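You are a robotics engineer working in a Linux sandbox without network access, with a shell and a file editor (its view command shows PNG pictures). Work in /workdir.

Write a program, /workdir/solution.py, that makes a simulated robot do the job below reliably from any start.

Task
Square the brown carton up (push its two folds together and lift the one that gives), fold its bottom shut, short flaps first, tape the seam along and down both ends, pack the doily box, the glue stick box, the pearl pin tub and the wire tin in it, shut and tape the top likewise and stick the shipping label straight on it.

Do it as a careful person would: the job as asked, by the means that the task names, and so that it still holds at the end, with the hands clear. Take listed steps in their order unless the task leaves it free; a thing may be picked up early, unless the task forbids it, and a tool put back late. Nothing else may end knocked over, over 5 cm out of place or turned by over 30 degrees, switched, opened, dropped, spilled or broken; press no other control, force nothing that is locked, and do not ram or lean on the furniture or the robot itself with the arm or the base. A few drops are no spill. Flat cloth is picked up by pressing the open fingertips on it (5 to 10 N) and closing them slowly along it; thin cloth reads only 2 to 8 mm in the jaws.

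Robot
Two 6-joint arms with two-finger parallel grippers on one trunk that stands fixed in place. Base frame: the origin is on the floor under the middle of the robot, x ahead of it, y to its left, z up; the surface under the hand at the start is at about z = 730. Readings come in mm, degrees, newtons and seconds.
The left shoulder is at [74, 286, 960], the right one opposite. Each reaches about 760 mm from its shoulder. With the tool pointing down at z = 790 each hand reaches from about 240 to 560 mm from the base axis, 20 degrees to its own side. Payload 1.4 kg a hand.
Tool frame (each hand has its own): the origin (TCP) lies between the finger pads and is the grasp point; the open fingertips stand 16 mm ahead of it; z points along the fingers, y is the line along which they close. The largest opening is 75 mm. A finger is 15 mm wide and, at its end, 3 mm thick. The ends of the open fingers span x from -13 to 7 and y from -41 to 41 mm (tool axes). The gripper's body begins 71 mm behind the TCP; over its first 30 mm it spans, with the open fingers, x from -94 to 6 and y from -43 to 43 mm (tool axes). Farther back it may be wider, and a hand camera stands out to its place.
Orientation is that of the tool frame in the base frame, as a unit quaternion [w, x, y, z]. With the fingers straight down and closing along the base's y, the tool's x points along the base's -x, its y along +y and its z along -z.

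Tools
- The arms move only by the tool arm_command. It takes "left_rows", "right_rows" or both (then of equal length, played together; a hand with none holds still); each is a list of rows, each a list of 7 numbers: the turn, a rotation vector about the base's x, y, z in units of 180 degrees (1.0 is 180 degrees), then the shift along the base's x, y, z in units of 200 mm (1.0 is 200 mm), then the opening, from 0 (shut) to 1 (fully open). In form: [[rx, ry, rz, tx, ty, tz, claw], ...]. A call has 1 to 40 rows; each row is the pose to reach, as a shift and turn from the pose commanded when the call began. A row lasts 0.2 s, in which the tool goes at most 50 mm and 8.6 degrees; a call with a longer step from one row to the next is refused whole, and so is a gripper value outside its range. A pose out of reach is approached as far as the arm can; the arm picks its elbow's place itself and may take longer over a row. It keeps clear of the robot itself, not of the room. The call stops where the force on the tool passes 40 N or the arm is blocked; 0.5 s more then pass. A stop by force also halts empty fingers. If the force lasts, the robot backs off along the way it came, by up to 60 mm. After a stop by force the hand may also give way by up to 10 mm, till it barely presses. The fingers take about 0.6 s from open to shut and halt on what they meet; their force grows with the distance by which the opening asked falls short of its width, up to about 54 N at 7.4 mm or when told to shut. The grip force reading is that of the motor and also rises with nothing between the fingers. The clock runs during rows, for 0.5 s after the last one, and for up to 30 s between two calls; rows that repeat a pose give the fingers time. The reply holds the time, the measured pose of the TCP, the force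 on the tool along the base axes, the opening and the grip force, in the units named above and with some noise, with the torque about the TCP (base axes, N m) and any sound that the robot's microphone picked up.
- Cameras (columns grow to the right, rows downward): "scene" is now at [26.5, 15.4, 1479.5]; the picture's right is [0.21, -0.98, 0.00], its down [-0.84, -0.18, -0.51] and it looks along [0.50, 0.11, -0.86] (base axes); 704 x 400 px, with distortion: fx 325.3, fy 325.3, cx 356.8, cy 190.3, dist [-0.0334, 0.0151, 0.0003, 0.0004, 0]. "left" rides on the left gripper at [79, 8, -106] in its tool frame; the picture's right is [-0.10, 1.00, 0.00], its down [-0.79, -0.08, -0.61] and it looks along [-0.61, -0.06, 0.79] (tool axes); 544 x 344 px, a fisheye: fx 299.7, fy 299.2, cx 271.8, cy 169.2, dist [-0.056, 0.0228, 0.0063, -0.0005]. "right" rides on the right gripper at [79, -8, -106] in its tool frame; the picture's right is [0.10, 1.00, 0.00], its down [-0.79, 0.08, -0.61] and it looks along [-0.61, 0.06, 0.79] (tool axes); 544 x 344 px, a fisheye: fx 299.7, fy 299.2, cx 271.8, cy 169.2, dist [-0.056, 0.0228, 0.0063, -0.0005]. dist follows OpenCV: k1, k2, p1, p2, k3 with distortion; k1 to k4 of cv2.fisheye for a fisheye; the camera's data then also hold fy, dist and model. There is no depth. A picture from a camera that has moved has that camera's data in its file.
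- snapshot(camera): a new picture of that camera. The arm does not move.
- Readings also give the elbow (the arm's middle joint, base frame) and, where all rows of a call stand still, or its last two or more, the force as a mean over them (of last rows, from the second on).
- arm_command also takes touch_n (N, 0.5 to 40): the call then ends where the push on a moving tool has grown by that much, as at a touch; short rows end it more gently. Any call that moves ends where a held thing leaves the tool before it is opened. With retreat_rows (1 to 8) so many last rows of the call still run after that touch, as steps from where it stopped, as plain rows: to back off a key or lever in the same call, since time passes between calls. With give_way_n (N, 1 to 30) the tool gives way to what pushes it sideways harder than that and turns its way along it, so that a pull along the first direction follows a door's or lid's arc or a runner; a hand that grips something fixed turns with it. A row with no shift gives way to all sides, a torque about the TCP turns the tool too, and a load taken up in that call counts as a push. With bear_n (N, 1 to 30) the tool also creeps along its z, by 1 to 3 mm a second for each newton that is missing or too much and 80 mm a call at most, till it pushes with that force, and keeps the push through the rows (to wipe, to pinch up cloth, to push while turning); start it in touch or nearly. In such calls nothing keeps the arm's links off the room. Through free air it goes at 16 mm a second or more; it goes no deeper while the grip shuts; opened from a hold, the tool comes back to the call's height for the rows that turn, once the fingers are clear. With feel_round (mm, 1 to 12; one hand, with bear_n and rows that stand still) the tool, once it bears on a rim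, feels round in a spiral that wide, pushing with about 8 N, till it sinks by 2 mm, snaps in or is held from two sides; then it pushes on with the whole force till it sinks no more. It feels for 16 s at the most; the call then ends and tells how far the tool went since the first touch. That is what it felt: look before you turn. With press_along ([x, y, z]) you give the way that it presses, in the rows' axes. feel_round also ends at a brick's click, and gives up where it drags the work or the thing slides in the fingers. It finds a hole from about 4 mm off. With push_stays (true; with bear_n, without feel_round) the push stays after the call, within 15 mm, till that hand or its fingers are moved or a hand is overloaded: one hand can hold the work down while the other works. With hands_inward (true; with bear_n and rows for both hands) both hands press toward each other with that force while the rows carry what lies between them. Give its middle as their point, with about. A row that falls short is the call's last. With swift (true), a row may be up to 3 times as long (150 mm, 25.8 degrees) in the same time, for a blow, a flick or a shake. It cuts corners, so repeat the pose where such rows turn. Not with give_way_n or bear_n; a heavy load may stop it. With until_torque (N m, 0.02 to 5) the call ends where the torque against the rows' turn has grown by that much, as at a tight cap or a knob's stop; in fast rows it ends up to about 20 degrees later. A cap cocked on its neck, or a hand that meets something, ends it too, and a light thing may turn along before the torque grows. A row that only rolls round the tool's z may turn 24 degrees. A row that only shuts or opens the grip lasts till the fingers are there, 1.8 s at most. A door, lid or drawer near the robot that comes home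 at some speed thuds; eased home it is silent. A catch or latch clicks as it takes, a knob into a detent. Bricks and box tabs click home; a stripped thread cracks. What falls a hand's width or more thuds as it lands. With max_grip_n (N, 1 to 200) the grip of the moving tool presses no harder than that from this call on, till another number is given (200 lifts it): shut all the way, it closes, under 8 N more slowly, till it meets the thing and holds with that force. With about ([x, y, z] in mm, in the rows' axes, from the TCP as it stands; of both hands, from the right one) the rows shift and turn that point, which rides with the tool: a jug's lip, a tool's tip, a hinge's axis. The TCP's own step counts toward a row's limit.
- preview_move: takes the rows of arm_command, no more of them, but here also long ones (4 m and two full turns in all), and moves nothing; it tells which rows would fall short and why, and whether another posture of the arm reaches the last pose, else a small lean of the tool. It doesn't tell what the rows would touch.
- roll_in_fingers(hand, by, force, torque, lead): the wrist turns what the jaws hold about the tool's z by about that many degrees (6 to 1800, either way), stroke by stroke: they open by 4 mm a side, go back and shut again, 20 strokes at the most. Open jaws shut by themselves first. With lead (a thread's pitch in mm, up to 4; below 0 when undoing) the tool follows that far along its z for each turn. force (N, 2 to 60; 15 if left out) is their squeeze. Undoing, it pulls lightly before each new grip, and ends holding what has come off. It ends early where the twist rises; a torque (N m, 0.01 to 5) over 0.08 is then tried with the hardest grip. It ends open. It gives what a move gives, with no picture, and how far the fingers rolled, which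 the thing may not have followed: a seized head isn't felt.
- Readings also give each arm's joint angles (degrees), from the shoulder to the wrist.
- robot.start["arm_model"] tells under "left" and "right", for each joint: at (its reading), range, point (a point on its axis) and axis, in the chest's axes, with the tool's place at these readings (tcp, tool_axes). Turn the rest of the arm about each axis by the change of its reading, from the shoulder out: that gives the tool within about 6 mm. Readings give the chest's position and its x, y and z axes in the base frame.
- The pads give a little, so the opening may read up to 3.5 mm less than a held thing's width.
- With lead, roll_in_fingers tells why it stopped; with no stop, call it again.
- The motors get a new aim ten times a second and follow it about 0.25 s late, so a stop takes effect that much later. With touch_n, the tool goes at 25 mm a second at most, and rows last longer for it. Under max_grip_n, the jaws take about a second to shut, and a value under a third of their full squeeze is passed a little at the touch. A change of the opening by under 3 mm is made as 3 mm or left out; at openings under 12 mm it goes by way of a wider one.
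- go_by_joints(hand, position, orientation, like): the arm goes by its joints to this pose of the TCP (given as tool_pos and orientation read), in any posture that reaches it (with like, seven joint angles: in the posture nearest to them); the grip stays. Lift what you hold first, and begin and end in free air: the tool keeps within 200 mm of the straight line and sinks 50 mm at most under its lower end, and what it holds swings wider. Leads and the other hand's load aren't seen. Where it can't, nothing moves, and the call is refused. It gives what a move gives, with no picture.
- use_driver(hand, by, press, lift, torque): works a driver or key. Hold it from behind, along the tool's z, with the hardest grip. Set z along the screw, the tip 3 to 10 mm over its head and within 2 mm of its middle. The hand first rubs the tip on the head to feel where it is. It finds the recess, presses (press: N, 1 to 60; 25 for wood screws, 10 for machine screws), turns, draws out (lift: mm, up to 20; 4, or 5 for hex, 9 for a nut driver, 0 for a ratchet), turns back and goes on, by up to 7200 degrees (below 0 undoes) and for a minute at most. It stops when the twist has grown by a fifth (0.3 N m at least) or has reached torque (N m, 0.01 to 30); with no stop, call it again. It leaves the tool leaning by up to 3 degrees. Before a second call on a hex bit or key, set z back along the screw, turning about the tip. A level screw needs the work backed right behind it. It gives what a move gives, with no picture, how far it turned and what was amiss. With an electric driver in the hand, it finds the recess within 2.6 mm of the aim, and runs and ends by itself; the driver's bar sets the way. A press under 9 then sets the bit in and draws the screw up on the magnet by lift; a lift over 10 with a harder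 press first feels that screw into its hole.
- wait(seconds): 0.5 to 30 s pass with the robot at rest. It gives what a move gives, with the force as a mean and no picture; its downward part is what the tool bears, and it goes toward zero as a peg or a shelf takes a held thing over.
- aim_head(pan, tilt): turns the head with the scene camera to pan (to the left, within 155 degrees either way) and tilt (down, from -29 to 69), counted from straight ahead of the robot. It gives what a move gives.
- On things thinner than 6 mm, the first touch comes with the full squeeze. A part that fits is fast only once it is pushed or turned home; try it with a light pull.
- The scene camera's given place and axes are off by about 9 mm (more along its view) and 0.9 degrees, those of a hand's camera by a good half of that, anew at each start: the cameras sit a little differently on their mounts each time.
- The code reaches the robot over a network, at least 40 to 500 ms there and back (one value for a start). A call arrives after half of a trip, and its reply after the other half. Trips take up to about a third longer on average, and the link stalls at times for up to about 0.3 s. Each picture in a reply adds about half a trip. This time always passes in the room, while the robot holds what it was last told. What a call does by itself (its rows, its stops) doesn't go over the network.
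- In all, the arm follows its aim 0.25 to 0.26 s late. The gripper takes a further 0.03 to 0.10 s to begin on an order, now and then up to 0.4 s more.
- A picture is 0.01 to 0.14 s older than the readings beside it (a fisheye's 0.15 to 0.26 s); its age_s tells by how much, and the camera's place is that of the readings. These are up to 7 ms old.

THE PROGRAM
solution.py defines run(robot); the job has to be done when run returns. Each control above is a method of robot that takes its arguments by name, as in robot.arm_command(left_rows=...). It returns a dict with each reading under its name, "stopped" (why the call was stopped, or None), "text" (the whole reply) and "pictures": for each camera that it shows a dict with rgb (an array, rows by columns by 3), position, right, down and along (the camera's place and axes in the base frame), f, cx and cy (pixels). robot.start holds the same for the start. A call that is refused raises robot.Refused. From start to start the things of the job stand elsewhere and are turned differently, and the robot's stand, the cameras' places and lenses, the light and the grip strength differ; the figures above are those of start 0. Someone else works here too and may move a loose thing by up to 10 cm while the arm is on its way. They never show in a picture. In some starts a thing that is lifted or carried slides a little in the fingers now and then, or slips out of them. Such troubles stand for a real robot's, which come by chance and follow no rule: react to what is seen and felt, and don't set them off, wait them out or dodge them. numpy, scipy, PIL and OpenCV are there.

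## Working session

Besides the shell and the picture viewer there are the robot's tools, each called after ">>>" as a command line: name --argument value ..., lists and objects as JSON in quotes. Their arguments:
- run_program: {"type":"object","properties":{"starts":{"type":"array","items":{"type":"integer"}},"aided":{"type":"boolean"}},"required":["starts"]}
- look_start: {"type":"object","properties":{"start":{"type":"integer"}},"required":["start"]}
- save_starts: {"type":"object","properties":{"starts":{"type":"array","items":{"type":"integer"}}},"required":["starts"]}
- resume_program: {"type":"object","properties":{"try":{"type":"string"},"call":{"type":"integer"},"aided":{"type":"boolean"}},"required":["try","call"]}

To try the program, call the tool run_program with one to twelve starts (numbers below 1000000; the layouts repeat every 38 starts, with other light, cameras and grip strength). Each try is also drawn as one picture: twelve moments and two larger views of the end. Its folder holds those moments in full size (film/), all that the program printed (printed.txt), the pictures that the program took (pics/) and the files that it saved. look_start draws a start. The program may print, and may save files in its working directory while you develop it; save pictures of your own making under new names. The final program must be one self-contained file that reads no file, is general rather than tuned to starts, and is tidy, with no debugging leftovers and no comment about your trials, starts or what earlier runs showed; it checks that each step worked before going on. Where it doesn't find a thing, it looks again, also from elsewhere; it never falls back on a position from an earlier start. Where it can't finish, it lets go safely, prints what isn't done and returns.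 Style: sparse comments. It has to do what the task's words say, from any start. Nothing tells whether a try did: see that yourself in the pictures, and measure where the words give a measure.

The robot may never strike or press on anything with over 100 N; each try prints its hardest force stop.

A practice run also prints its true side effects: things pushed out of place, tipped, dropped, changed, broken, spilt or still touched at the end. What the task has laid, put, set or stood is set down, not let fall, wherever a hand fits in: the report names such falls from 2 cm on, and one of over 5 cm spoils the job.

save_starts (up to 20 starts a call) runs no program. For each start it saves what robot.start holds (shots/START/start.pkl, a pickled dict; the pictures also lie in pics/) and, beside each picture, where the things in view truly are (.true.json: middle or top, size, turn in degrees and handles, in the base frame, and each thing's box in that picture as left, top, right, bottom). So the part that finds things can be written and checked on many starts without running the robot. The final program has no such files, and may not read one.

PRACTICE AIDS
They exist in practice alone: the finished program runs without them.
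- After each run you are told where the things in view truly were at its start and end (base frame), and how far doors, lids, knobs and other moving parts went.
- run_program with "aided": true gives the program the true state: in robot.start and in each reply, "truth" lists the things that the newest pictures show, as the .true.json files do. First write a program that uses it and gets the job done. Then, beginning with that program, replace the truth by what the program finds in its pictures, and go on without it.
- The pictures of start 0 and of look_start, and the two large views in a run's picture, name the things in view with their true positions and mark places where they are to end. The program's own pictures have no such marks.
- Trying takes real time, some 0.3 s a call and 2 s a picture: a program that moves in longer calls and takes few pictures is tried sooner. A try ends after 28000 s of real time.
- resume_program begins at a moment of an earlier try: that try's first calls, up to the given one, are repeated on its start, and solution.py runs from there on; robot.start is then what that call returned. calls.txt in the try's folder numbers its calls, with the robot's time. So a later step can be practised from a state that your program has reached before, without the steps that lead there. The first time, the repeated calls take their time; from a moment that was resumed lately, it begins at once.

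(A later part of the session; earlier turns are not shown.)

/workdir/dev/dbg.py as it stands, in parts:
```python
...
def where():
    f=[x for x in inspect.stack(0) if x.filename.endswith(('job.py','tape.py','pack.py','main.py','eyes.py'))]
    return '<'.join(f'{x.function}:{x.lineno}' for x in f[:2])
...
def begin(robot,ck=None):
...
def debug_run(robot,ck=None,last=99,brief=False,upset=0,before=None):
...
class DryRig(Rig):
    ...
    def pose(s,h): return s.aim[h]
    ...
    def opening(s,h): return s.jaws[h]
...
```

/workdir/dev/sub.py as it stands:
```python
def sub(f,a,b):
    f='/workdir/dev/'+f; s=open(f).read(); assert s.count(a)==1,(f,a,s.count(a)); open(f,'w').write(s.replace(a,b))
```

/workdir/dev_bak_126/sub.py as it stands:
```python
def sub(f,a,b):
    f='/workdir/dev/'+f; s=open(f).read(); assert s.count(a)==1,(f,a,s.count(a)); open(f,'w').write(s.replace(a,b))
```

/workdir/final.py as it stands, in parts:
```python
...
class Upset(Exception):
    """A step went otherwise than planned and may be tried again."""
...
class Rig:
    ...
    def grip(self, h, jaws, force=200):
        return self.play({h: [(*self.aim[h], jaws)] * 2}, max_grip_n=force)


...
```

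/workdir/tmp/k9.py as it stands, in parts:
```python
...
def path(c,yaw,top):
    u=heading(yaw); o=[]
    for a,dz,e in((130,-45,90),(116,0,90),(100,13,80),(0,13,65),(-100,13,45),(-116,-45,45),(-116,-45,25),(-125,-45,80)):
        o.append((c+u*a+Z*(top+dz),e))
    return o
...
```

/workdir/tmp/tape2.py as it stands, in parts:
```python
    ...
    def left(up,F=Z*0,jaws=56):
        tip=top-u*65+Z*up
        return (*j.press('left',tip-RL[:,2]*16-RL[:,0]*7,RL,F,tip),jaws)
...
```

```bash
cd /workdir/dev; sed -n 1,41p dbg.py; sed -n 108,193p dbg.py
```

```text
from main import *
import pickle, os, json, glob, sys, time, traceback, inspect
np.set_printoptions(precision=1, suppress=True, linewidth=200)
TRUTH_NAME={UPTURNED_GUN:'teal tape gun',DOILIES:DOILIES,GLUE:GLUE,TUB:TUB,TIN:TIN,GUN:'teal tape gun',LABEL:LABEL,FLAT:'brown carton'}
class Halt(Exception): pass
LOG=[]
def log(*a,show=False):
    line=' '.join(str(x) for x in a); LOG.append(line)
    if show: print(line)
def where():
    f=[x for x in inspect.stack(0) if x.filename.endswith(('job.py','tape.py','pack.py','main.py','eyes.py'))]
    return '<'.join(f'{x.function}:{x.lineno}' for x in f[:2])
class Spy:
    """Wraps the robot: logs each call, keeps truth."""
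    def __init__(s, robot):
        s.r=robot; s.start=robot.start; s.Refused=robot.Refused; s.n=0; s.truth={}; s.fresh=set(); s.time=0; s.peak=0
        s._t(robot.start)
    def _t(s,r):
        if r.get('pictures'): s.fresh={t['name'] for t in r.get('truth',[]) or []}
        for t in r.get('truth',[]) or []: s.truth[t['name']]=t
    def __getattr__(s,name):
        f=getattr(s.r,name)
        def g(**k):
            r=f(**k); s.n+=1; s._t(r); s.time=r.get('time',s.time)
            if r.get('heard'): log(f'  #{s.n} HEARD',r['heard'],where(),show=not set(map(str,np.ravel(r['heard'])))<={'rip','snap'} and 'thud' in str(r['heard']))
            if name=='go_by_joints':
                h=k['hand']; d=np.array(r[h+'_tool_pos'])-s.last[h+'_tool_pos']
                if np.abs(d).max()>4: log(f'  #{s.n} anchor {h} moved {d}',where())
            elif name not in('snapshot','preview_move','aim_head'):
                s.last=r
                hs=[h for h in HANDS if h+'_rows' in k or k.get('hand')==h]
                o={a:b for a,b in k.items() if not a.endswith('_rows') and a not in ('like','position','orientation','hand')}
                line=f'  #{s.n} {where()} {o if o else ""} '
                for h in hs or HANDS:
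                    line+=f"{h[0].upper()} {np.array(r[h+'_tool_pos'])} F{np.array(r[h+'_ft_force'])} o{r[h+'_opening']} "
                known=('left_','right_','chest','head','time','text','truth','pictures','stopped','heard')
                ex={a:b for a,b in r.items() if not a.startswith(known) and 'joints allow' not in a}
                bad=any('out of reach' in a or 'leant' in a for a in r) or bool(r['stopped'] and 'as much as was asked' not in r['stopped'])
                log(line, (r['stopped'] or '').replace('; the commanded pose now lies on the row\'s line, as far along as the tool got',' [line]').replace('the force on the tool changed by as much as was asked','touch'), ex or '',show=bad)
            return r
        return g
    return (np.linalg.norm(A[0][:,None]-B[0],axis=2)-A[1][:,None]-B[1]).min()

VIEWS={}
def watch(spy):
    """Logs what the eyes find beside the truth."""
    def wrap_(cls,name,after):
        f=getattr(cls,name); f=getattr(f,'plain',f)
        def g(s,*a,**k):
            t=time.process_time()
            try: r=f(s,*a,**k)
            except (Upset,Stuck) as e:
                after(s,a,e,time.process_time()-t); raise
            after(s,a,r,time.process_time()-t); return r
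        g.plain=f; setattr(cls,name,g)
    def err(name,at):
        t=spy.truth.get(TRUTH_NAME.get(name))
        if not t: return ''
        c,yaw=(true_carton(spy.truth)[:2] if name==FLAT else (vec(*t['centre']),t['yaw']))
        return f"err {(at[0]-c)[:2]} {0 if name in ROUND else wrap(at[1]-yaw,180):.1f}"+('' if t['name'] in spy.fresh else ' (old)')+(f" TILT {t['tilt']}" if name!=FLAT and (t['tilt'] or 0)>8 and name!=GUN else '')
    TRACE[:]=[lambda *a: log('  ~',*a,show=a[0]=='label' and a[2]>0.1)]
    play=getattr(Rig.play,'plain',Rig.play)
    def checked(s,tracks,*a,**k):
        at={h:(*s.aim[h],s.jaws[h]) for h in HANDS}; m=99; gap=pl=999; n=len(next(iter(tracks.values())))
        for i in sorted({*range(0,n,2),n-1}):
            for h,t in tracks.items(): at[h]=t[i]; m=min(m,s.kin[h].margin(*t[i][:2])); pl=min(pl,plate_clear(*t[i]))
            if np.linalg.norm(at['left'][0]-at['right'][0])<450: gap=min(gap,arm_gap(s.kin,at['left'],at['right'],spy.job.hold))
        if m<3 or gap<8 or pl<8: log(f'  ? #{spy.n+1} {where()} margin {m:.0f} gap {gap:.0f} plate {pl:.0f}')
        return play(s,tracks,*a,**k)
    checked.plain=play; Rig.play=checked
    def snap(s,a,cam,dt): VIEWS[spy.n]=dict(name=cam.name,p=cam.p,R=cam.R,truth={k:v for k,v in spy.truth.items() if k in spy.fresh},where=where(),hands={h:(*s.pose(h),s.opening(h)) for h in HANDS})
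    wrap_(Rig,'snap',snap)
    wrap_(View,'locate',lambda s,a,r,dt: log(f'@{spy.n} locate {a[0]} worth {r[0]:.2f} {r[1]}',err(a[0],place(r[1])),f'{dt:.1f}s'))
    wrap_(Eyes,'confirm',lambda s,a,r,dt: log(f'@{spy.n} confirm {a[1]}',r if isinstance(r,Exception) else '',err(a[1],s.places[a[1]])))
    def carton_(s,a,r,dt):
        o=''
        if 'brown carton' in spy.truth:
            c,yaw,sk=true_carton(spy.truth); o=f'err {(r[0]-c)[:2]} {wrap(r[1]-yaw,180):.1f} {r[2]-sk:.1f} | '+carton_state(spy.truth)
        log(f'@{spy.n} carton {r[0][:2]} {r[1]:.1f} skew {r[2]:.1f} {r[3]} agree {r[4]:.2f}',o,f'{dt:.1f}s')
    wrap_(Eyes,'carton',carton_)
    wrap_(Eyes,'expect',lambda s,a,r,dt: log(f'@{spy.n} expect',r if isinstance(r,Exception) else r-vec(*a[1][:2],a[2]),carton_state(spy.truth)))
    wrap_(Eyes,'solve',lambda s,a,r,dt: log(f'@{spy.n} solve',r if isinstance(r,Exception) else f'{r[1]:.2f} {r[0]}',f'{dt:.1f}s'))
    for cls,name in ((Taper,'taped'),(Packer,'packed'),(Labeller,'label_seen'),(Taper,'parking'),(Dragger,'drag_plan'),(Packer,'spot'),(Job,'squaring_place')):
        if hasattr(cls,name): wrap_(cls,name,lambda s,a,r,dt,name=name: log(f'@{spy.n} {name}',np.round(r,2).tolist() if name in('taped','label_seen') and not isinstance(r,Exception) else r,f'{dt:.1f}s',show=name in('taped','label_seen')))
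    for cls in (Upset,Stuck):
        def init(s,*a,cls=cls): Exception.__init__(s,*a); log(f'!! #{spy.n} {cls.__name__}',*[str(x)[:110] for x in a],where(),show=True)
        cls.__init__=init
def state_line(spy):
    T=spy.truth; o=carton_state(T)
    if 'brown carton' in T:
        c,yaw,_=true_carton(T); u,v=axes(yaw)
        for n in (*SIZE,LABEL):
            t=T.get(n)
            if t and np.linalg.norm(t['centre'][:2]-c[:2])<110: d=t['centre']-c; o+=f" | {n.split()[0]} {d@u:.0f},{d@v:.0f},{d[2]:.0f} y{wrap(t['yaw']-yaw,180):.0f} t{t['tilt']}"
    return o
def save(job,spy,name):
    rig=job.rig; keep=rig.robot,rig.state; rig.robot=None; rig.state={k:v for k,v in rig.state.items() if k!='pictures'}
    pickle.dump(dict(job=job,n=spy.n,truth=spy.truth),open(f'ck_{name}.pkl','wb')); rig.robot,rig.state=keep
def begin(robot,ck=None):
    spy=Spy(robot); watch(spy)
    if not ck: spy.job=Job(Rig(spy)); return spy,spy.job
    run,name=ck.split('/')
    d=pickle.load(open(run_dir(run)+f'/ck_{name}.pkl','rb'))
    job=spy.job=d['job']; fresh=Job(Rig.__new__(Rig)); job.__dict__={**fresh.__dict__,**job.__dict__}; job.eyes.__dict__={**fresh.eyes.__dict__,**job.eyes.__dict__}; job.rig.robot=spy; job.home=job.rig.home; job.rig.heard=''
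    if 'left_tool_pos' in robot.start: job.rig.state=robot.start
    spy.n=d['n']; spy.truth={**d['truth'],**spy.truth}
    return spy,job
def finish():
    open('log.txt','w').write('\n'.join(LOG)+'\n'); pickle.dump(VIEWS,open('views.pkl','wb')); LOG.clear(); VIEWS.clear()
def debug_run(robot,ck=None,last=99,brief=False,upset=0,before=None):
    spy,job=begin(robot,ck); first=int(ck.split('/')[1]) if ck else 0
    try:
        if before: before(job)
        if upset:
            rig=job.rig; spy.n=upset
            for h in HANDS: rig.aim[h],rig.order[h],rig.jaws[h]=rig.pose(h),rig.reading(h),rig.opening(h)
            job.withdraw()
        for k,(name,*step) in enumerate(job.steps()):
            if k<first: continue
            save(job,spy,k)
            log(f'== {k} {name} call {spy.n} t{spy.time:.0f} |',state_line(spy),show=not brief)
            if k>last: break
            job.attempt(*step)
        else: log('== done call',spy.n,f't{spy.time:.0f}',state_line(spy),show=True)
    except Stuck: log('STUCK in',k,name,state_line(spy),show=True)
    except Exception: log(traceback.format_exc()[-1500:],show=True)
    finally: finish()
```

```bash
cd /workdir/dev; cat >> dbg.py <<'E'

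def inject(spy,chance,most=3,only=None,seed=0):
    """Opens the carrying hand by itself now and then, to try the recovery."""
    rng=np.random.default_rng(int(np.asarray(spy.start['pictures']['scene']['rgb']).sum())+seed if 'pictures' in spy.start else seed)
    play=Rig.play; left=[most]
    def faulty(s,tracks,carrying=False,**k):
        w=where(); n=len(next(iter(tracks.values())))
        if carrying and left[0] and len(tracks)==1 and not w.startswith(('draw','stand_up','flip')) and (not only or re.search(only,w)) and rng.random()<chance*min(1,n/14):
            left[0]-=1; (h,t),=tracks.items(); i=int(rng.integers(0,n)); o=s.opening(h)
            t=t+[t[-1]]*3
            play(s,{h:t[:i]+[(p,R,min(75,o+16)) for p,R,_ in t[i:i+3]]+[(*t[i+2][:2],min(75,o+16))]*2},**k)
            s.grip(h,0)
            raise Upset(f'INJECTED drop row {i}/{n} at {s.pose(h)[0].round()} {w}')
        return play(s,tracks,carrying,**k)
    faulty.plain=play.plain; Rig.play=faulty
E
python3 - <<'E'
from sub import sub
sub('dbg.py',"def debug_run(robot,ck=None,last=99,brief=False,upset=0,before=None):\n    spy,job=begin(robot,ck);","def debug_run(robot,ck=None,last=99,brief=False,upset=0,before=None,faults=None):\n    spy,job=begin(robot,ck); faults and inject(spy,*faults);")
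E
cat > ../solution.py <<'E'
import sys; sys.path.insert(0,'/workdir/dev')
from dbg import *
def run(robot): debug_run(robot,brief=True,faults=(0.15,3))
E
python3 -c "import dbg"
```

```text
(no output)
```

>>> run_program --starts '[4035,4036,4037,4038,4039,4040,4041,4042]' --aided true

```text
start 4035: the program ran to its end; ended at 948 s after 566 calls; force stops 0; side effects: none; picture: runs/133_start4035/film.png
truly, at the start (base frame, mm): brown carton middle [306.0, -113.0, 732.0], turned -93.0 degrees; doily box middle [319.0, 128.0, 746.0], turned 50.0 degrees; brown carton inside top [267.0, -111.0, 803.0], turned -93.0 degrees; glue stick box middle [334.0, 320.0, 741.0], turned 7.0 degrees; pearl pin tub middle [527.0, -245.0, 747.0], turned -25.0 degrees; wire tin middle [618.0, -343.0, 743.0], turned -36.0 degrees; shipping label middle [496.0, 265.0, 805.0], turned -85.0 degrees; teal tape gun middle [436.0, -485.0, 759.0], turned 21.0 degrees; brown carton left bottom flap middle [231.0, -78.0, 738.0], turned to 0.0 degrees (shut 90.0, open 0.0); brown carton left wall middle [308.0, -83.0, 738.0], turned to 2.0 degrees (shut 90.0, open 0.0); brown carton front bottom flap middle [225.0, -108.0, 732.0], turned to 0.0 degrees (shut 90.0, open 0.0); brown carton left top flap middle [385.0, -88.0, 738.0], turned to 0.0 degrees (shut 90.0, open 0.0); brown carton front top flap middle [388.0, -118.0, 732.0], turned to 0.0 degrees (shut 90.0, open 0.0); brown carton right wall middle [296.0, -283.0, 734.0], turned to 2.0 degrees (shut 90.0, open 0.0); brown carton right top flap middle [374.0, -287.0, 734.0], turned to -0.0 degrees (shut 90.0, open 0.0); brown carton right bottom flap middle [219.0, -278.0, 734.0], turned to -0.0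 degrees (shut 90.0, open 0.0)
truly, at the end (base frame, mm): brown carton middle [482.0, -4.0, 777.0], turned -47.0 degrees; shipping label middle [496.0, 265.0, 805.0], turned -85.0 degrees; doily ruffle middle [214.0, 504.0, 769.0], turned 31.0 degrees; ribbon bow middle [320.0, 524.0, 762.0], turned 101.0 degrees; doily ruffle middle [132.0, 488.0, 769.0], turned -16.0 degrees; doily ruffle middle [280.0, 604.0, 769.0], turned -63.0 degrees; doily ruffle middle [198.0, 588.0, 769.0], turned -110.0 degrees; pick board middle [206.0, 546.0, 743.0], turned -79.0 degrees; teal tape gun middle [477.0, -474.0, 759.0], turned 63.0 degrees; label feeder middle [522.0, 267.0, 767.0], turned -85.0 degrees; brown carton back wall middle [382.0, -107.0, 777.0], turned to 92.7 degrees (shut 90.0, open 0.0); brown carton back top flap middle [408.0, -83.0, 823.0], turned to 90.2 degrees (shut 90.0, open 0.0); brown carton right top flap middle [476.0, -105.0, 819.0], turned to 90.4 degrees (shut 90.0, open 0.0); brown carton right wall middle [502.0, -130.0, 777.0], turned to 87.3 degrees (shut 90.0, open 0.0)
truly, parts that move: brown carton left bottom flap turns from 90 (shut) to 0 (open) degrees: 0 at the start, -5.3 to 97.1 on the way, 89.7 at the end; brown carton left wall turns from 90 (shut) to 0 (open) degrees: 2 at the start, 2 to 135 on the way, 87.3 at the end; brown carton front bottom flap turns from 90 (shut) to 0 (open) degrees: 0 at the start, 0 to 90.5 on the way, 90 at the end; brown carton left top flap turns from 90 (shut) to 0 (open) degrees: 0 at the start, -5.3 to 96.5 on the way, 89.9 at the end; brown carton front top flap turns from 90 (shut) to 0 (open) degrees: 0 at the start, -1.4 to 90.4 on the way, 90.3 at the end; brown carton right wall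 turns from 90 (shut) to 0 (open) degrees: 2 at the start, 2 to 91.2 on the way, 87.3 at the end; brown carton right top flap turns from 90 (shut) to 0 (open) degrees: -0 at the start, -0 to 160.9 on the way, 90.4 at the end; brown carton right bottom flap turns from 90 (shut) to 0 (open) degrees: -0 at the start, -0 to 161.6 on the way, 89.7 at the end
!! #78 Upset INJECTED drop row 3/8 at [340. 215. 786.] set_down:121<relocate:140 set_down:121<relocate:140
!! #90 Upset the doily box has moved confirm:132<take:56
  #214 HEARD thud lay_gun:134<park:170
!! #215 Upset INJECTED drop row 1/7 at [ 465. -537.  821.] lay_gun:134<park:170 lay_gun:134<park:170
@283 taped [1.0, 1.0, 1.0] 0.3s
  #318 HEARD thud stow:176<pack:235
!! #319 Upset INJECTED drop row 5/18 at [352. 290. 959.] stow:176<pack:235 stow:176<pack:235
@517 taped [1.0, 1.0, 1.0] 0.3s
!! #521 Upset out of reach take_label:215<label:267
!! #528 Upset out of reach take_label:215<label:267
!! #535 Upset out of reach take_label:215<label:267
!! #542 Upset out of reach take_label:215<label:267
!! #549 Upset out of reach take_label:215<label:267
!! #556 Upset out of reach take_label:215<label:267
!! #563 Upset out of reach take_label:215<label:267
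!! #566 Stuck out of reach attempt:19
STUCK in 13 sticking the label on c[482, -4, 777] y-47 t90 bbf=90 btf=90 fbf=90 ftf=90 lbf=90 ltf=90 lw=87 rbf=90 rtf=90 | doily -29,-13,23 y2 t0 | glue -19,46,18 y2 t0 | pearl -10,-11,56 y86 t0 | wire -62,-12,52 y-60 t0

start 4036: the program ran to its end; ended at 1367 s after 693 calls; force stops 0; side effects: none; picture: runs/133_start4036/film.png
truly, at the start (base frame, mm): brown carton middle [356.0, -30.0, 732.0], turned -43.0 degrees; doily box middle [326.0, 211.0, 746.0], turned 2.0 degrees; brown carton inside top [329.0, -58.0, 803.0], turned -43.0 degrees; glue stick box middle [340.0, 405.0, 741.0], turned -35.0 degrees; pearl pin tub middle [587.0, -252.0, 747.0], turned -64.0 degrees; wire tin middle [712.0, -293.0, 743.0], turned 35.0 degrees; shipping label middle [474.0, 318.0, 805.0], turned -86.0 degrees; brown carton left top flap middle [387.0, 47.0, 738.0], turned to 0.0 degrees (shut 90.0, open 0.0); label feeder middle [500.0, 320.0, 767.0], turned -86.0 degrees; brown carton front top flap middle [412.0, 30.0, 732.0], turned to 0.0 degrees (shut 90.0, open 0.0); brown carton left wall middle [334.0, -9.0, 738.0], turned to 2.0 degrees (shut 90.0, open 0.0); teal tape gun middle [430.0, -409.0, 759.0], turned 22.0 degrees; brown carton left bottom flap middle [281.0, -65.0, 738.0], turned to 0.0 degrees (shut 90.0, open 0.0); brown carton front bottom flap middle [300.0, -89.0, 732.0], turned to 0.0 degrees (shut 90.0, open 0.0); brown carton back top flap middle [514.0, -67.0, 741.0], turned to 0.0 degrees (shut 90.0, open 0.0); brown carton back bottom flap middle [402.0, -185.0, 741.0], turned to 0.0 degrees (shut 90.0, open 0.0)
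truly, at the end (base frame, mm): brown carton middle [483.0, -15.0, 777.0], turned -52.0 degrees; shipping label middle [407.0, -69.0, 825.0], turned -141.0 degrees; doily ruffle middle [214.0, 574.0, 769.0], turned 31.0 degrees; ribbon bow middle [320.0, 595.0, 762.0], turned 101.0 degrees; teal tape gun middle [424.0, -410.0, 759.0], turned 22.0 degrees; doily ruffle middle [132.0, 558.0, 769.0], turned -16.0 degrees; label feeder middle [500.0, 320.0, 767.0], turned -86.0 degrees; doily ruffle middle [198.0, 659.0, 769.0], turned -110.0 degrees; pick board middle [206.0, 617.0, 743.0], turned -79.0 degrees; doily ruffle middle [280.0, 675.0, 769.0], turned -63.0 degrees; brown carton back wall middle [374.0, -109.0, 777.0], turned to 92.7 degrees (shut 90.0, open 0.0); brown carton back top flap middle [402.0, -87.0, 823.0], turned to 90.2 degrees (shut 90.0, open 0.0); brown carton right top flap middle [468.0, -115.0, 819.0], turned to 90.3 degrees (shut 90.0, open 0.0); brown carton right wall middle [491.0, -142.0, 777.0], turned to 87.3 degrees (shut 90.0, open 0.0)
truly, parts that move: brown carton left top flap turns from 90 (shut) to 0 (open) degrees: 0 at the start, -5.2 to 96.1 on the way, 89.9 at the end; brown carton front top flap turns from 90 (shut) to 0 (open) degrees: 0 at the start, -1.4 to 90.4 on the way, 90.2 at the end; brown carton left wall turns from 90 (shut) to 0 (open) degrees: 2 at the start, 2 to 135 on the way, 87.3 at the end; brown carton left bottom flap turns from 90 (shut) to 0 (open) degrees: 0 at the start, -4.8 to 96.9 on the way, 89.7 at the end; brown carton front bottom flap turns from 90 (shut) to 0 (open) degrees: 0 at the start, -0.5 to 90.5 on the way, 90 at the end; brown carton back top flap turns from 90 (shut) to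 0 (open) degrees: 0 at the start, -1.7 to 90.4 on the way, 90.2 at the end; brown carton back bottom flap turns from 90 (shut) to 0 (open) degrees: 0 at the start, -1.3 to 90.4 on the way, 90 at the end; brown carton right bottom flap turns from 90 (shut) to 0 (open) degrees: -0 at the start, -0 to 160 on the way, 89.7 at the end
@265 taped [1.0, 1.0, 1.0] 0.3s
  #302 stow:180<pack:235 {'touch_n': 8} L [374.5  19.2 762. ] F[-1.3  1.   3.2] o39.3   {'the left forearm leant on something, up to 6 N': ''}
  #303 stow:184<pack:235 {'max_grip_n': 200} L [376.1  17.6 761.5] F[-1.   2.   3.3] o48.3   {'the left forearm leant on something, up to 6 N': ''}
  #304 stow:186<pack:235  L [352.7  -3.2 950.3] F[ 2.7 -3.1  1.2] o48.3   {'the left forearm leant on something, up to 5 N': ''}
  #339 HEARD thud stow:176<pack:235
!! #340 Upset INJECTED drop row 3/20 at [ 379. -285.  958.] stow:176<pack:235 stow:176<pack:235
  #355 HEARD thud stow:176<pack:235
!! #356 Upset INJECTED drop row 3/17 at [ 372. -287.  956.] stow:176<pack:235 stow:176<pack:235
  #493 HEARD thud tape:209<tape_seam:190
!! #494 Upset INJECTED drop row 15/18 at [ 590. -208. 1098.] tape:209<tape_seam:190 tape:209<tape_seam:190
@639 taped [1.0, 1.0, 1.0] 0.4s
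  ~ label -1.7899093627929688 0.9834949215143121
== done call 693 t1367 c[483, -15, 777] y-52 t90 bbf=90 btf=90 fbf=90 ftf=90 lbf=90 ltf=90 lw=87 rbf=90 rtf=90 | doily -23,-13,23 y4 t0 | glue -15,42,18 y5 t0 | pearl -0,-6,56 y87 t0 | wire -72,-14,52 y-8 t0 | shipping -8,-21,95 y-89 t0

start 4037: the program ran to its end; ended at 1365 s after 688 calls; force stops 0; side effects: none; picture: runs/133_start4037/film.png
truly, at the start (base frame, mm): brown carton middle [330.0, -93.0, 732.0], turned -61.0 degrees; doily box middle [431.0, 116.0, 746.0], turned -151.0 degrees; brown carton inside top [296.0, -113.0, 803.0], turned -61.0 degrees; glue stick box middle [339.0, 202.0, 741.0], turned 131.0 degrees; pearl pin tub middle [576.0, -238.0, 747.0], turned -53.0 degrees; wire tin middle [581.0, -337.0, 743.0], turned -138.0 degrees; shipping label middle [546.0, 307.0, 805.0], turned -126.0 degrees; brown carton left top flap middle [383.0, -29.0, 738.0], turned to 0.0 degrees (shut 90.0, open 0.0); brown carton left wall middle [316.0, -67.0, 738.0], turned to 2.0 degrees (shut 90.0, open 0.0); brown carton front top flap middle [402.0, -54.0, 732.0], turned to 0.0 degrees (shut 90.0, open 0.0); brown carton left bottom flap middle [248.0, -105.0, 738.0], turned to 0.0 degrees (shut 90.0, open 0.0); teal tape gun middle [436.0, -485.0, 759.0], turned 21.0 degrees; brown carton front bottom flap middle [259.0, -133.0, 732.0], turned to 0.0 degrees (shut 90.0, open 0.0); brown carton right bottom flap middle [345.0, -280.0, 734.0], turned to -0.0 degrees (shut 90.0, open 0.0); brown carton back bottom flap middle [327.0, -255.0, 741.0], turned to 0.0 degrees (shut 90.0, open 0.0); brown carton back top flap middle [470.0, -176.0, 741.0], turned to 0.0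 degrees (shut 90.0, open 0.0)
truly, at the end (base frame, mm): shipping label middle [409.0, -65.0, 825.0], turned -142.0 degrees; doily ruffle middle [214.0, 504.0, 769.0], turned 31.0 degrees; ribbon bow middle [320.0, 524.0, 762.0], turned 101.0 degrees; doily ruffle middle [132.0, 488.0, 769.0], turned -16.0 degrees; doily ruffle middle [280.0, 604.0, 769.0], turned -63.0 degrees; doily ruffle middle [198.0, 588.0, 769.0], turned -110.0 degrees; pick board middle [206.0, 546.0, 743.0], turned -79.0 degrees; teal tape gun middle [434.0, -485.0, 759.0], turned 22.0 degrees; label feeder middle [568.0, 293.0, 767.0], turned -127.0 degrees; brown carton back wall middle [373.0, -103.0, 777.0], turned to 92.7 degrees (shut 90.0, open 0.0); brown carton back top flap middle [400.0, -80.0, 823.0], turned to 90.1 degrees (shut 90.0, open 0.0); brown carton right top flap middle [467.0, -107.0, 819.0], turned to 90.1 degrees (shut 90.0, open 0.0); brown carton right wall middle [491.0, -133.0, 777.0], turned to 87.3 degrees (shut 90.0, open 0.0)
truly, parts that move: brown carton left top flap turns from 90 (shut) to 0 (open) degrees: 0 at the start, -5.6 to 94.6 on the way, 89.8 at the end; brown carton left wall turns from 90 (shut) to 0 (open) degrees: 2 at the start, 2 to 135 on the way, 87.3 at the end; brown carton front top flap turns from 90 (shut) to 0 (open) degrees: 0 at the start, -1.3 to 90.4 on the way, 90.2 at the end; brown carton left bottom flap turns from 90 (shut) to 0 (open) degrees: 0 at the start, -5.5 to 97.1 on the way, 89.7 at the end; brown carton front bottom flap turns from 90 (shut) to 0 (open) degrees: 0 at the start, -0.3 to 90.5 on the way, 90 at the end; brown carton right bottom flap turns from 90 (shut) to 0 (open) degrees: -0 at the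 start, -0 to 164.1 on the way, 89.7 at the end; brown carton back bottom flap turns from 90 (shut) to 0 (open) degrees: 0 at the start, -1.4 to 90.3 on the way, 90 at the end; brown carton back top flap turns from 90 (shut) to 0 (open) degrees: 0 at the start, -1.8 to 90.4 on the way, 90.1 at the end
!! #268 Upset INJECTED drop row 9/10 at [ 431. -443.  793.] lay_gun:134<park_gun:183 lay_gun:134<park_gun:183
@351 taped [1.0, 1.0, 1.0] 0.3s
!! #408 Upset INJECTED drop row 9/13 at [352.  -4. 830.] stow:178<pack:235 stow:178<pack:235
!! #433 Upset INJECTED drop row 9/11 at [314.  31. 843.] stow:178<pack:235 stow:178<pack:235
!! #460 Upset the pearl pin tub caught on something in the carton stow:183<pack:235
!! #485 Upset the pearl pin tub caught on something in the carton stow:183<pack:235
@638 taped [1.0, 1.0, 1.0] 0.4s
  ~ label -2.6025543212890625 1.0158702677746998
== done call 688 t1364 c[479, -6, 777] y-50 t90 bbf=90 btf=90 fbf=90 ftf=90 lbf=90 ltf=90 lw=87 rbf=90 rtf=90 | doily -15,5,33 y3 t29 | glue -17,51,18 y7 t0 | pearl 3,-33,50 y28 t29 | wire -54,-50,32 y19 t85 | shipping -3,-20,95 y88 t0

start 4038: the program ran to its end; ended at 1250 s after 727 calls; force stops 0; side effects: none; picture: runs/133_start4038/film.png
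truly, at the start (base frame, mm): brown carton middle [352.0, -16.0, 732.0], turned -63.0 degrees; doily box middle [326.0, 185.0, 746.0], turned 142.0 degrees; brown carton inside top [317.0, -34.0, 803.0], turned -63.0 degrees; glue stick box middle [262.0, 298.0, 741.0], turned -101.0 degrees; pearl pin tub middle [581.0, -236.0, 747.0], turned 35.0 degrees; wire tin middle [682.0, -313.0, 743.0], turned -10.0 degrees; shipping label middle [494.0, 233.0, 805.0], turned -94.0 degrees; teal tape gun middle [485.0, -448.0, 759.0], turned 21.0 degrees; brown carton left wall middle [339.0, 10.0, 738.0], turned to 2.0 degrees (shut 90.0, open 0.0); brown carton left top flap middle [408.0, 46.0, 738.0], turned to 0.0 degrees (shut 90.0, open 0.0); brown carton left bottom flap middle [270.0, -25.0, 738.0], turned to 0.0 degrees (shut 90.0, open 0.0); brown carton front top flap middle [425.0, 21.0, 732.0], turned to 0.0 degrees (shut 90.0, open 0.0); brown carton front bottom flap middle [280.0, -54.0, 732.0], turned to 0.0 degrees (shut 90.0, open 0.0); label feeder middle [520.0, 232.0, 767.0], turned -94.0 degrees; brown carton back wall middle [416.0, -141.0, 741.0], turned to 178.0 degrees (shut 90.0, open 0.0); brown carton back top flap middle [489.0, -104.0, 741.0], turned to 0.0 degrees (shut 90.0, open 0.0)
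truly, at the end (base frame, mm): shipping label middle [406.0, -62.0, 825.0], turned -139.0 degrees; doily ruffle middle [249.0, 539.0, 769.0], turned 31.0 degrees; doily ruffle middle [167.0, 523.0, 769.0], turned -16.0 degrees; ribbon bow middle [355.0, 559.0, 762.0], turned 101.0 degrees; doily ruffle middle [233.0, 623.0, 769.0], turned -110.0 degrees; pick board middle [241.0, 581.0, 743.0], turned -79.0 degrees; doily ruffle middle [151.0, 607.0, 769.0], turned -157.0 degrees; doily ruffle middle [316.0, 639.0, 769.0], turned -63.0 degrees; teal tape gun middle [482.0, -448.0, 759.0], turned 21.0 degrees; label feeder middle [520.0, 232.0, 767.0], turned -94.0 degrees; brown carton back wall middle [373.0, -104.0, 777.0], turned to 92.7 degrees (shut 90.0, open 0.0); brown carton back top flap middle [399.0, -81.0, 823.0], turned to 90.2 degrees (shut 90.0, open 0.0); brown carton right top flap middle [467.0, -105.0, 819.0], turned to 90.1 degrees (shut 90.0, open 0.0); brown carton right wall middle [492.0, -131.0, 777.0], turned to 87.3 degrees (shut 90.0, open 0.0)
truly, parts that move: brown carton left wall turns from 90 (shut) to 0 (open) degrees: 2 at the start, 2 to 135 on the way, 87.3 at the end; brown carton left top flap turns from 90 (shut) to 0 (open) degrees: 0 at the start, -5.2 to 98.2 on the way, 89.9 at the end; brown carton left bottom flap turns from 90 (shut) to 0 (open) degrees: 0 at the start, -5.1 to 96.8 on the way, 89.7 at the end; brown carton front top flap turns from 90 (shut) to 0 (open) degrees: 0 at the start, -1.3 to 90.3 on the way, 90.2 at the end; brown carton front bottom flap turns from 90 (shut) to 0 (open) degrees: 0 at the start, -0.1 to 90.4 on the way, 90 at the end; brown carton back wall turns from 90 (shut) to 0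 (open) degrees: 178 at the start, 45 to 178 on the way, 92.7 at the end; brown carton back top flap turns from 90 (shut) to 0 (open) degrees: 0 at the start, -1.3 to 90.4 on the way, 90.2 at the end; brown carton right bottom flap turns from 90 (shut) to 0 (open) degrees: -0 at the start, -0 to 159 on the way, 89.7 at the end
!! #213 Upset INJECTED drop row 0/4 at [ 553. -272.  784.] set_down:121<relocate:140 set_down:121<relocate:140
!! #273 Upset INJECTED drop row 4/5 at [ 478. -503.  840.] take_gun:94<tape_seam:189 take_gun:94<tape_seam:189
@340 taped [1.0, 1.0, 1.0] 0.3s
  #377 stow:180<pack:235 {'touch_n': 8} L [381.7  35.2 771.5] F[-2.   1.9  4.8] o39.4   {'the left forearm leant on something, up to 6 N': ''}
  #378 stow:184<pack:235 {'max_grip_n': 200} L [384.7  32.5 769.4] F[-1.5  1.9  2.2] o48.4   {'the left forearm leant on something, up to 6 N': ''}
  #379 stow:186<pack:235  L [359.4  13.1 947.4] F[-1.9  1.5 -2.1] o48.4   {'the left forearm leant on something, up to 5 N': ''}
  #535 HEARD thud tape:209<tape_seam:190
!! #536 Upset INJECTED drop row 16/18 at [ 595. -210. 1099.] tape:209<tape_seam:190 tape:209<tape_seam:190
@675 taped [1.0, 1.0, 1.0] 0.4s
  ~ label -0.734527587890625 1.0083679593721144
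== done call 727 t1250 c[476, -4, 777] y-49 t90 bbf=90 btf=90 fbf=90 ftf=90 lbf=90 ltf=90 lw=87 rbf=90 rtf=90 | doily -22,-12,23 y5 t0 | glue -19,47,18 y7 t0 | pearl -3,-4,56 y-24 t0 | wire -55,-9,52 y-48 t0 | shipping -6,-19,95 y-90 t0

start 4039: the program ran to its end; ended at 1486 s after 732 calls; force stops 0; side effects: none; picture: runs/133_start4039/film.png
truly, at the start (base frame, mm): brown carton middle [304.0, 9.0, 732.0], turned -79.0 degrees; doily box middle [423.0, 225.0, 746.0], turned -44.0 degrees; brown carton inside top [265.0, 1.0, 803.0], turned -79.0 degrees; glue stick box middle [331.0, 340.0, 741.0], turned 8.0 degrees; pearl pin tub middle [543.0, -206.0, 747.0], turned 149.0 degrees; wire tin middle [677.0, -305.0, 743.0], turned -165.0 degrees; shipping label middle [479.0, 343.0, 805.0], turned -90.0 degrees; brown carton left top flap middle [374.0, 53.0, 738.0], turned to 0.0 degrees (shut 90.0, open 0.0); brown carton left wall middle [298.0, 39.0, 738.0], turned to 2.0 degrees (shut 90.0, open 0.0); brown carton front top flap middle [383.0, 25.0, 732.0], turned to 0.0 degrees (shut 90.0, open 0.0); teal tape gun middle [436.0, -415.0, 759.0], turned 21.0 degrees; brown carton left bottom flap middle [222.0, 24.0, 738.0], turned to 0.0 degrees (shut 90.0, open 0.0); label feeder middle [505.0, 343.0, 767.0], turned -90.0 degrees; brown carton front bottom flap middle [224.0, -7.0, 732.0], turned to 0.0 degrees (shut 90.0, open 0.0); brown carton back top flap middle [410.0, -113.0, 741.0], turned to 0.0 degrees (shut 90.0, open 0.0); brown carton right bottom flap middle [260.0, -173.0, 734.0], turned to -0.0 degrees (shut 90.0, open 0.0)
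truly, at the end (base frame, mm): brown carton middle [478.0, -14.0, 777.0], turned -48.0 degrees; shipping label middle [405.0, -70.0, 825.0], turned -139.0 degrees; doily ruffle middle [214.0, 574.0, 769.0], turned 31.0 degrees; ribbon bow middle [320.0, 595.0, 762.0], turned 101.0 degrees; doily ruffle middle [132.0, 558.0, 769.0], turned -16.0 degrees; teal tape gun middle [436.0, -415.0, 759.0], turned 22.0 degrees; label feeder middle [505.0, 343.0, 767.0], turned -90.0 degrees; doily ruffle middle [198.0, 659.0, 769.0], turned -110.0 degrees; pick board middle [206.0, 617.0, 743.0], turned -79.0 degrees; doily ruffle middle [280.0, 675.0, 769.0], turned -63.0 degrees; brown carton back wall middle [375.0, -114.0, 777.0], turned to 92.7 degrees (shut 90.0, open 0.0); brown carton back top flap middle [401.0, -90.0, 823.0], turned to 90.1 degrees (shut 90.0, open 0.0); brown carton right top flap middle [469.0, -114.0, 819.0], turned to 89.8 degrees (shut 90.0, open 0.0); brown carton right wall middle [494.0, -140.0, 777.0], turned to 87.3 degrees (shut 90.0, open 0.0)
truly, parts that move: brown carton left top flap turns from 90 (shut) to 0 (open) degrees: 0 at the start, -5.4 to 97.8 on the way, 89.8 at the end; brown carton left wall turns from 90 (shut) to 0 (open) degrees: 2 at the start, 2 to 135 on the way, 87.3 at the end; brown carton front top flap turns from 90 (shut) to 0 (open) degrees: 0 at the start, -1.8 to 90.3 on the way, 90.2 at the end; brown carton left bottom flap turns from 90 (shut) to 0 (open) degrees: 0 at the start, -5.2 to 96.6 on the way, 89.7 at the end; brown carton front bottom flap turns from 90 (shut) to 0 (open) degrees: 0 at the start, -0.5 to 90.5 on the way, 90 at the end; brown carton back top flap turns from 90 (shut) to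 0 (open) degrees: 0 at the start, -2.3 to 90.4 on the way, 90.1 at the end; brown carton right bottom flap turns from 90 (shut) to 0 (open) degrees: -0 at the start, -0 to 161.8 on the way, 89.7 at the end; brown carton right wall turns from 90 (shut) to 0 (open) degrees: 2 at the start, 2 to 90.6 on the way, 87.3 at the end
!! #254 Upset INJECTED drop row 8/10 at [ 469. -465.  791.] lay_gun:134<park_gun:183 lay_gun:134<park_gun:183
  #256 withdraw:34<attempt:18  R [ 469.9 -461.   855.1] F[ 0.4 -0.2  0.3] o0.0  stopped in row 3 (right hand): the held thing left the tool; the commanded pose is now the measured one 
@330 taped [1.0, 1.0, 1.0] 0.3s
!! #405 Upset INJECTED drop row 1/3 at [ 461. -255.  777.] take:71<pack:234 take:71<pack:234
!! #435 Upset the pearl pin tub has moved confirm:132<take:56
  #569 HEARD thud lay_gun:134<park_gun:183
!! #570 Upset INJECTED drop row 4/10 at [ 470. -463.  827.] lay_gun:134<park_gun:183 lay_gun:134<park_gun:183
@678 taped [1.0, 1.0, 1.0] 0.4s
  ~ label -1.1691436767578125 0.9978070175438597
== done call 732 t1485 c[478, -14, 777] y-48 t90 bbf=90 btf=90 fbf=90 ftf=90 lbf=90 ltf=90 lw=87 rbf=90 rtf=90 | doily -24,-9,23 y3 t0 | glue -1,51,18 y4 t0 | pearl -15,-4,56 y47 t0 | wire -59,-8,52 y3 t0 | shipping -11,-20,95 y89 t0

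start 4040: the program ran to its end; ended at 1396 s after 628 calls; force stops 0; side effects: none; picture: runs/133_start4040/film.png
truly, at the start (base frame, mm): brown carton middle [352.0, -94.0, 732.0], turned -71.0 degrees; doily box middle [457.0, 192.0, 746.0], turned 98.0 degrees; brown carton inside top [315.0, -108.0, 803.0], turned -71.0 degrees; glue stick box middle [370.0, 343.0, 741.0], turned -96.0 degrees; pearl pin tub middle [611.0, -205.0, 747.0], turned -66.0 degrees; wire tin middle [634.0, -303.0, 743.0], turned -72.0 degrees; shipping label middle [537.0, 329.0, 805.0], turned -108.0 degrees; doily ruffle middle [214.0, 574.0, 769.0], turned 31.0 degrees; teal tape gun middle [435.0, -413.0, 759.0], turned 18.0 degrees; ribbon bow middle [320.0, 595.0, 762.0], turned 101.0 degrees; doily ruffle middle [132.0, 558.0, 769.0], turned -16.0 degrees; doily ruffle middle [198.0, 659.0, 769.0], turned -110.0 degrees; doily ruffle middle [280.0, 675.0, 769.0], turned -63.0 degrees; pick board middle [206.0, 617.0, 743.0], turned -79.0 degrees; brown carton right bottom flap middle [335.0, -280.0, 734.0], turned to -0.0 degrees (shut 90.0, open 0.0); doily ruffle middle [115.0, 643.0, 769.0], turned -157.0 degrees
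truly, at the end (base frame, mm): brown carton middle [473.0, -11.0, 777.0], turned -55.0 degrees; shipping label middle [399.0, -62.0, 826.0], turned -145.0 degrees; doily ruffle middle [214.0, 574.0, 769.0], turned 31.0 degrees; ribbon bow middle [320.0, 595.0, 762.0], turned 101.0 degrees; doily ruffle middle [132.0, 558.0, 769.0], turned -16.0 degrees; teal tape gun middle [440.0, -417.0, 759.0], turned 18.0 degrees; doily ruffle middle [198.0, 659.0, 769.0], turned -110.0 degrees; pick board middle [206.0, 617.0, 743.0], turned -79.0 degrees; doily ruffle middle [280.0, 675.0, 769.0], turned -63.0 degrees; label feeder middle [562.0, 321.0, 767.0], turned -108.0 degrees; brown carton back wall middle [359.0, -98.0, 777.0], turned to 92.7 degrees (shut 90.0, open 0.0); brown carton right top flap middle [452.0, -110.0, 818.0], turned to 91.7 degrees (shut 90.0, open 0.0); brown carton back top flap middle [388.0, -78.0, 823.0], turned to 90.1 degrees (shut 90.0, open 0.0); brown carton right wall middle [474.0, -138.0, 777.0], turned to 87.3 degrees (shut 90.0, open 0.0); brown carton left wall middle [357.0, 29.0, 777.0], turned to 87.3 degrees (shut 90.0, open 0.0)
truly, parts that move: brown carton right bottom flap turns from 90 (shut) to 0 (open) degrees: -0 at the start, -0 to 159.5 on the way, 89.7 at the end; brown carton back bottom flap turns from 90 (shut) to 0 (open) degrees: 0 at the start, -1.4 to 90.5 on the way, 90 at the end; brown carton left top flap turns from 90 (shut) to 0 (open) degrees: 0 at the start, -5.6 to 95.7 on the way, 89.8 at the end; brown carton left wall turns from 90 (shut) to 0 (open) degrees: 2 at the start, 2 to 135 on the way, 87.3 at the end; brown carton front top flap turns from 90 (shut) to 0 (open) degrees: 0 at the start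, -2.1 to 90.3 on the way, 90.2 at the end; brown carton left bottom flap turns from 90 (shut) to 0 (open) degrees: 0 at the start, -5.2 to 97.8 on the way, 89.7 at the end; brown carton front bottom flap turns from 90 (shut) to 0 (open) degrees: 0 at the start, 0 to 90.5 on the way, 90 at the end; brown carton back top flap turns from 90 (shut) to 0 (open) degrees: 0 at the start, -2.2 to 90.4 on the way, 90.1 at the end
  #251 HEARD rip, snap, thud tape:209<tape_seam:190
!! #252 Upset INJECTED drop row 14/18 at [ 569. -196. 1169.] tape:209<tape_seam:190 tape:209<tape_seam:190
  #267 HEARD thud carry_gun:110<park:169
!! #268 Upset INJECTED drop row 10/17 at [ 488. -416.  957.] carry_gun:110<park:169 carry_gun:110<park:169
@347 taped [1.0, 1.0, 1.0] 0.3s
!! #421 Upset INJECTED drop row 1/3 at [ 395. -288.  780.] take:71<pack:234 take:71<pack:234
@576 taped [1.0, 1.0, 1.0] 0.3s
  ~ label -0.7639007568359375 0.9908240997229917
== done call 628 t1395 c[473, -11, 777] y-55 t90 bbf=90 btf=90 fbf=90 ftf=90 lbf=90 ltf=90 lw=87 rbf=90 rtf=92 | doily -17,-2,23 y10 t0 | glue -16,56,18 y10 t0 | pearl 1,4,56 y69 t0 | wire -53,-5,52 y-77 t0 | shipping -4,-18,96 y-90 t0

start 4041: the program ran to its end; ended at 1072 s after 568 calls; force stops 0; side effects: kit glue was dropped, not set down; picture: runs/133_start4041/film.png
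truly, at the start (base frame, mm): brown carton middle [412.0, -67.0, 732.0], turned -62.0 degrees; doily box middle [299.0, 249.0, 746.0], turned -45.0 degrees; brown carton inside top [377.0, -85.0, 803.0], turned -62.0 degrees; glue stick box middle [485.0, 130.0, 741.0], turned -23.0 degrees; pearl pin tub middle [684.0, -189.0, 747.0], turned -91.0 degrees; wire tin middle [700.0, -291.0, 743.0], turned -65.0 degrees; shipping label middle [604.0, 332.0, 805.0], turned -95.0 degrees; doily ruffle middle [285.0, 574.0, 769.0], turned 31.0 degrees; ribbon bow middle [390.0, 595.0, 762.0], turned 101.0 degrees; doily ruffle middle [202.0, 558.0, 769.0], turned -16.0 degrees; brown carton back bottom flap middle [404.0, -228.0, 741.0], turned to 0.0 degrees (shut 90.0, open 0.0); doily ruffle middle [268.0, 659.0, 769.0], turned -110.0 degrees; doily ruffle middle [351.0, 675.0, 769.0], turned -63.0 degrees; brown carton front bottom flap middle [340.0, -104.0, 732.0], turned to 0.0 degrees (shut 90.0, open 0.0); pick board middle [277.0, 617.0, 743.0], turned -79.0 degrees; brown carton left bottom flap middle [329.0, -76.0, 738.0], turned to 0.0 degrees (shut 90.0, open 0.0)
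truly, at the end (base frame, mm): brown carton middle [406.0, 52.0, 777.0], turned -44.0 degrees; doily box middle [286.0, 343.0, 746.0], turned -48.0 degrees; brown carton inside top [356.0, 1.0, 738.0], turned -44.0 degrees; glue stick box middle [348.0, 11.0, 748.0], turned -44.0 degrees; pearl pin tub middle [380.0, -271.0, 747.0], turned -96.0 degrees; wire tin middle [413.0, -350.0, 743.0], turned -74.0 degrees; shipping label middle [604.0, 332.0, 805.0], turned -95.0 degrees; doily ruffle middle [285.0, 574.0, 769.0], turned 31.0 degrees; doily ruffle middle [202.0, 558.0, 769.0], turned -16.0 degrees; ribbon bow middle [390.0, 595.0, 762.0], turned 101.0 degrees; doily ruffle middle [268.0, 659.0, 769.0], turned -110.0 degrees; doily ruffle middle [186.0, 643.0, 769.0], turned -157.0 degrees; pick board middle [277.0, 617.0, 743.0], turned -79.0 degrees; doily ruffle middle [351.0, 675.0, 769.0], turned -63.0 degrees; teal tape gun middle [531.0, -397.0, 759.0], turned 65.0 degrees; brown carton left top flap middle [285.0, 70.0, 855.0], turned to 0.0 degrees (shut 90.0, open 0.0)
truly, parts that move: brown carton back bottom flap turns from 90 (shut) to 0 (open) degrees: 0 at the start, -1.3 to 90.3 on the way, 90 at the end; brown carton front bottom flap turns from 90 (shut) to 0 (open) degrees: 0 at the start, -0.1 to 90.4 on the way, 90.1 at the end; brown carton left bottom flap turns from 90 (shut) to 0 (open) degrees: 0 at the start, -5.1 to 96.6 on the way, 89.7 at the end; brown carton left top flap turns from 90 (shut) to 0 (open) degrees: 0 at the start, 0 to 0 on the way, 0 at the end; brown carton left wall turns from 90 (shut) to 0 (open) degrees: 2 at the start, 2 to 135 on the way, 87.2 at the end; brown carton front top flap turns from 90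 (shut) to 0 (open) degrees: 0 at the start, -1.3 to 2.8 on the way, 0.4 at the end; brown carton back top flap turns from 90 (shut) to 0 (open) degrees: 0 at the start, -1.1 to 2.6 on the way, 0.1 at the end; brown carton back wall turns from 90 (shut) to 0 (open) degrees: 178 at the start, 45 to 178 on the way, 92.8 at the end
!! #168 Upset the doily box has moved confirm:132<take:56
!! #235 Upset INJECTED drop row 16/29 at [ 571. -272. 1101.] tape:179<tape_seam:190 tape:179<tape_seam:190
@354 taped [1.0, 1.0, 1.0] 0.3s
  #390 HEARD thud stow:178<pack:235
!! #391 Upset INJECTED drop row 3/13 at [362.   3. 888.] stow:178<pack:235 stow:178<pack:235
!! #418 Upset the doily box caught on something in the carton stow:183<pack:235
!! #438 Upset INJECTED drop row 2/3 at [305. 326. 785.] take:71<pack:234 take:71<pack:234
!! #458 Upset the doily box caught on something in the carton stow:183<pack:235
!! #483 Upset the doily box caught on something in the carton stow:183<pack:235
!! #508 Upset the doily box caught on something in the carton stow:183<pack:235
!! #533 Upset the doily box caught on something in the carton stow:183<pack:235
!! #558 Upset the doily box caught on something in the carton stow:183<pack:235
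!! #568 Stuck the doily box caught on something in the carton attempt:19
STUCK in 8 packing the doily box c[406, 52, 777] y-44 t90 bbf=90 fbf=90 lbf=90 lw=87 rbf=90 | glue -17,2,18 y0 t0

start 4042: the program ran to its end; ended at 1160 s after 651 calls; force stops 0; side effects: none; picture: runs/133_start4042/film.png
truly, at the start (base frame, mm): brown carton middle [391.0, 30.0, 732.0], turned -103.0 degrees; doily box middle [601.0, 159.0, 746.0], turned 122.0 degrees; brown carton inside top [352.0, 39.0, 803.0], turned -103.0 degrees; glue stick box middle [646.0, 314.0, 741.0], turned 145.0 degrees; pearl pin tub middle [481.0, -271.0, 747.0], turned -106.0 degrees; wire tin middle [466.0, -406.0, 743.0], turned 82.0 degrees; shipping label middle [776.0, 184.0, 805.0], turned -132.0 degrees; brown carton back bottom flap middle [279.0, -87.0, 741.0], turned to 0.0 degrees (shut 90.0, open 0.0); brown carton back wall middle [358.0, -106.0, 741.0], turned to 178.0 degrees (shut 90.0, open 0.0); brown carton back top flap middle [437.0, -125.0, 741.0], turned to 0.0 degrees (shut 90.0, open 0.0); teal tape gun middle [216.0, -301.0, 759.0], turned -22.0 degrees; brown carton front bottom flap middle [312.0, 49.0, 732.0], turned to 0.0 degrees (shut 90.0, open 0.0); brown carton left bottom flap middle [323.0, 77.0, 738.0], turned to 0.0 degrees (shut 90.0, open 0.0); brown carton left wall middle [398.0, 59.0, 738.0], turned to 2.0 degrees (shut 90.0, open 0.0); brown carton front top flap middle [470.0, 11.0, 732.0], turned to 0.0 degrees (shut 90.0, open 0.0); brown carton left top flap middle [473.0, 41.0, 738.0], turned to 0.0 degrees (shut 90.0, open 0.0)
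truly, at the end (base frame, mm): brown carton middle [477.0, -13.0, 777.0], turned -52.0 degrees; brown carton inside top [420.0, -57.0, 738.0], turned -52.0 degrees; shipping label middle [404.0, -67.0, 826.0], turned -142.0 degrees; teal tape gun middle [409.0, -342.0, 759.0], turned 55.0 degrees; brown carton back wall middle [367.0, -106.0, 777.0], turned to 92.7 degrees (shut 90.0, open 0.0); brown carton back top flap middle [396.0, -84.0, 823.0], turned to 90.1 degrees (shut 90.0, open 0.0); brown carton right top flap middle [462.0, -113.0, 819.0], turned to 90.0 degrees (shut 90.0, open 0.0); brown carton right wall middle [485.0, -140.0, 777.0], turned to 87.3 degrees (shut 90.0, open 0.0)
truly, parts that move: brown carton back bottom flap turns from 90 (shut) to 0 (open) degrees: 0 at the start, -1.2 to 90.3 on the way, 90 at the end; brown carton back wall turns from 90 (shut) to 0 (open) degrees: 178 at the start, 45 to 178 on the way, 92.7 at the end; brown carton back top flap turns from 90 (shut) to 0 (open) degrees: 0 at the start, -1.1 to 90.4 on the way, 90.1 at the end; brown carton front bottom flap turns from 90 (shut) to 0 (open) degrees: 0 at the start, -0.4 to 90.4 on the way, 90 at the end; brown carton left bottom flap turns from 90 (shut) to 0 (open) degrees: 0 at the start, -5 to 97 on the way, 89.7 at the end; brown carton left wall turns from 90 (shut) to 0 (open) degrees: 2 at the start, 2 to 135 on the way, 87.3 at the end; brown carton front top flap turns from 90 (shut) to 0 (open) degrees: 0 at the start, -1.3 to 90.4 on the way, 90.2 at the end; brown carton left top flap turns from 90 (shut) to 0 (open) degrees: 0 at the start, -5.1 to 96.4 on the way, 89.8 at the end
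!! #166 Upset the wire tin has moved confirm:132<take:56
!! #183 Upset INJECTED drop row 4/13 at [ 487. -416.  779.] set_down:121<relocate:140 set_down:121<relocate:140
!! #276 Upset INJECTED drop row 1/5 at [ 400. -381.  824.] take_gun:94<tape_seam:189 take_gun:94<tape_seam:189
  #299 HEARD thud tape:179<tape_seam:190
!! #300 Upset INJECTED drop row 0/30 at [ 421. -360.  938.] tape:179<tape_seam:190 tape:179<tape_seam:190
@384 taped [1.0, 1.0, 1.0] 0.3s
@614 taped [1.0, 1.0, 1.0] 0.3s
  ~ label 0.0 1.019679132040628
== done call 651 t1160 c[477, -13, 777] y-52 t90 bbf=90 btf=90 fbf=90 ftf=90 lbf=90 ltf=90 lw=87 rbf=90 rtf=90 | doily -20,-7,23 y5 t0 | glue -18,49,18 y9 t0 | pearl -0,-2,56 y-14 t0 | wire -54,-7,52 y-40 t0 | shipping -6,-19,96 y-90 t0
```

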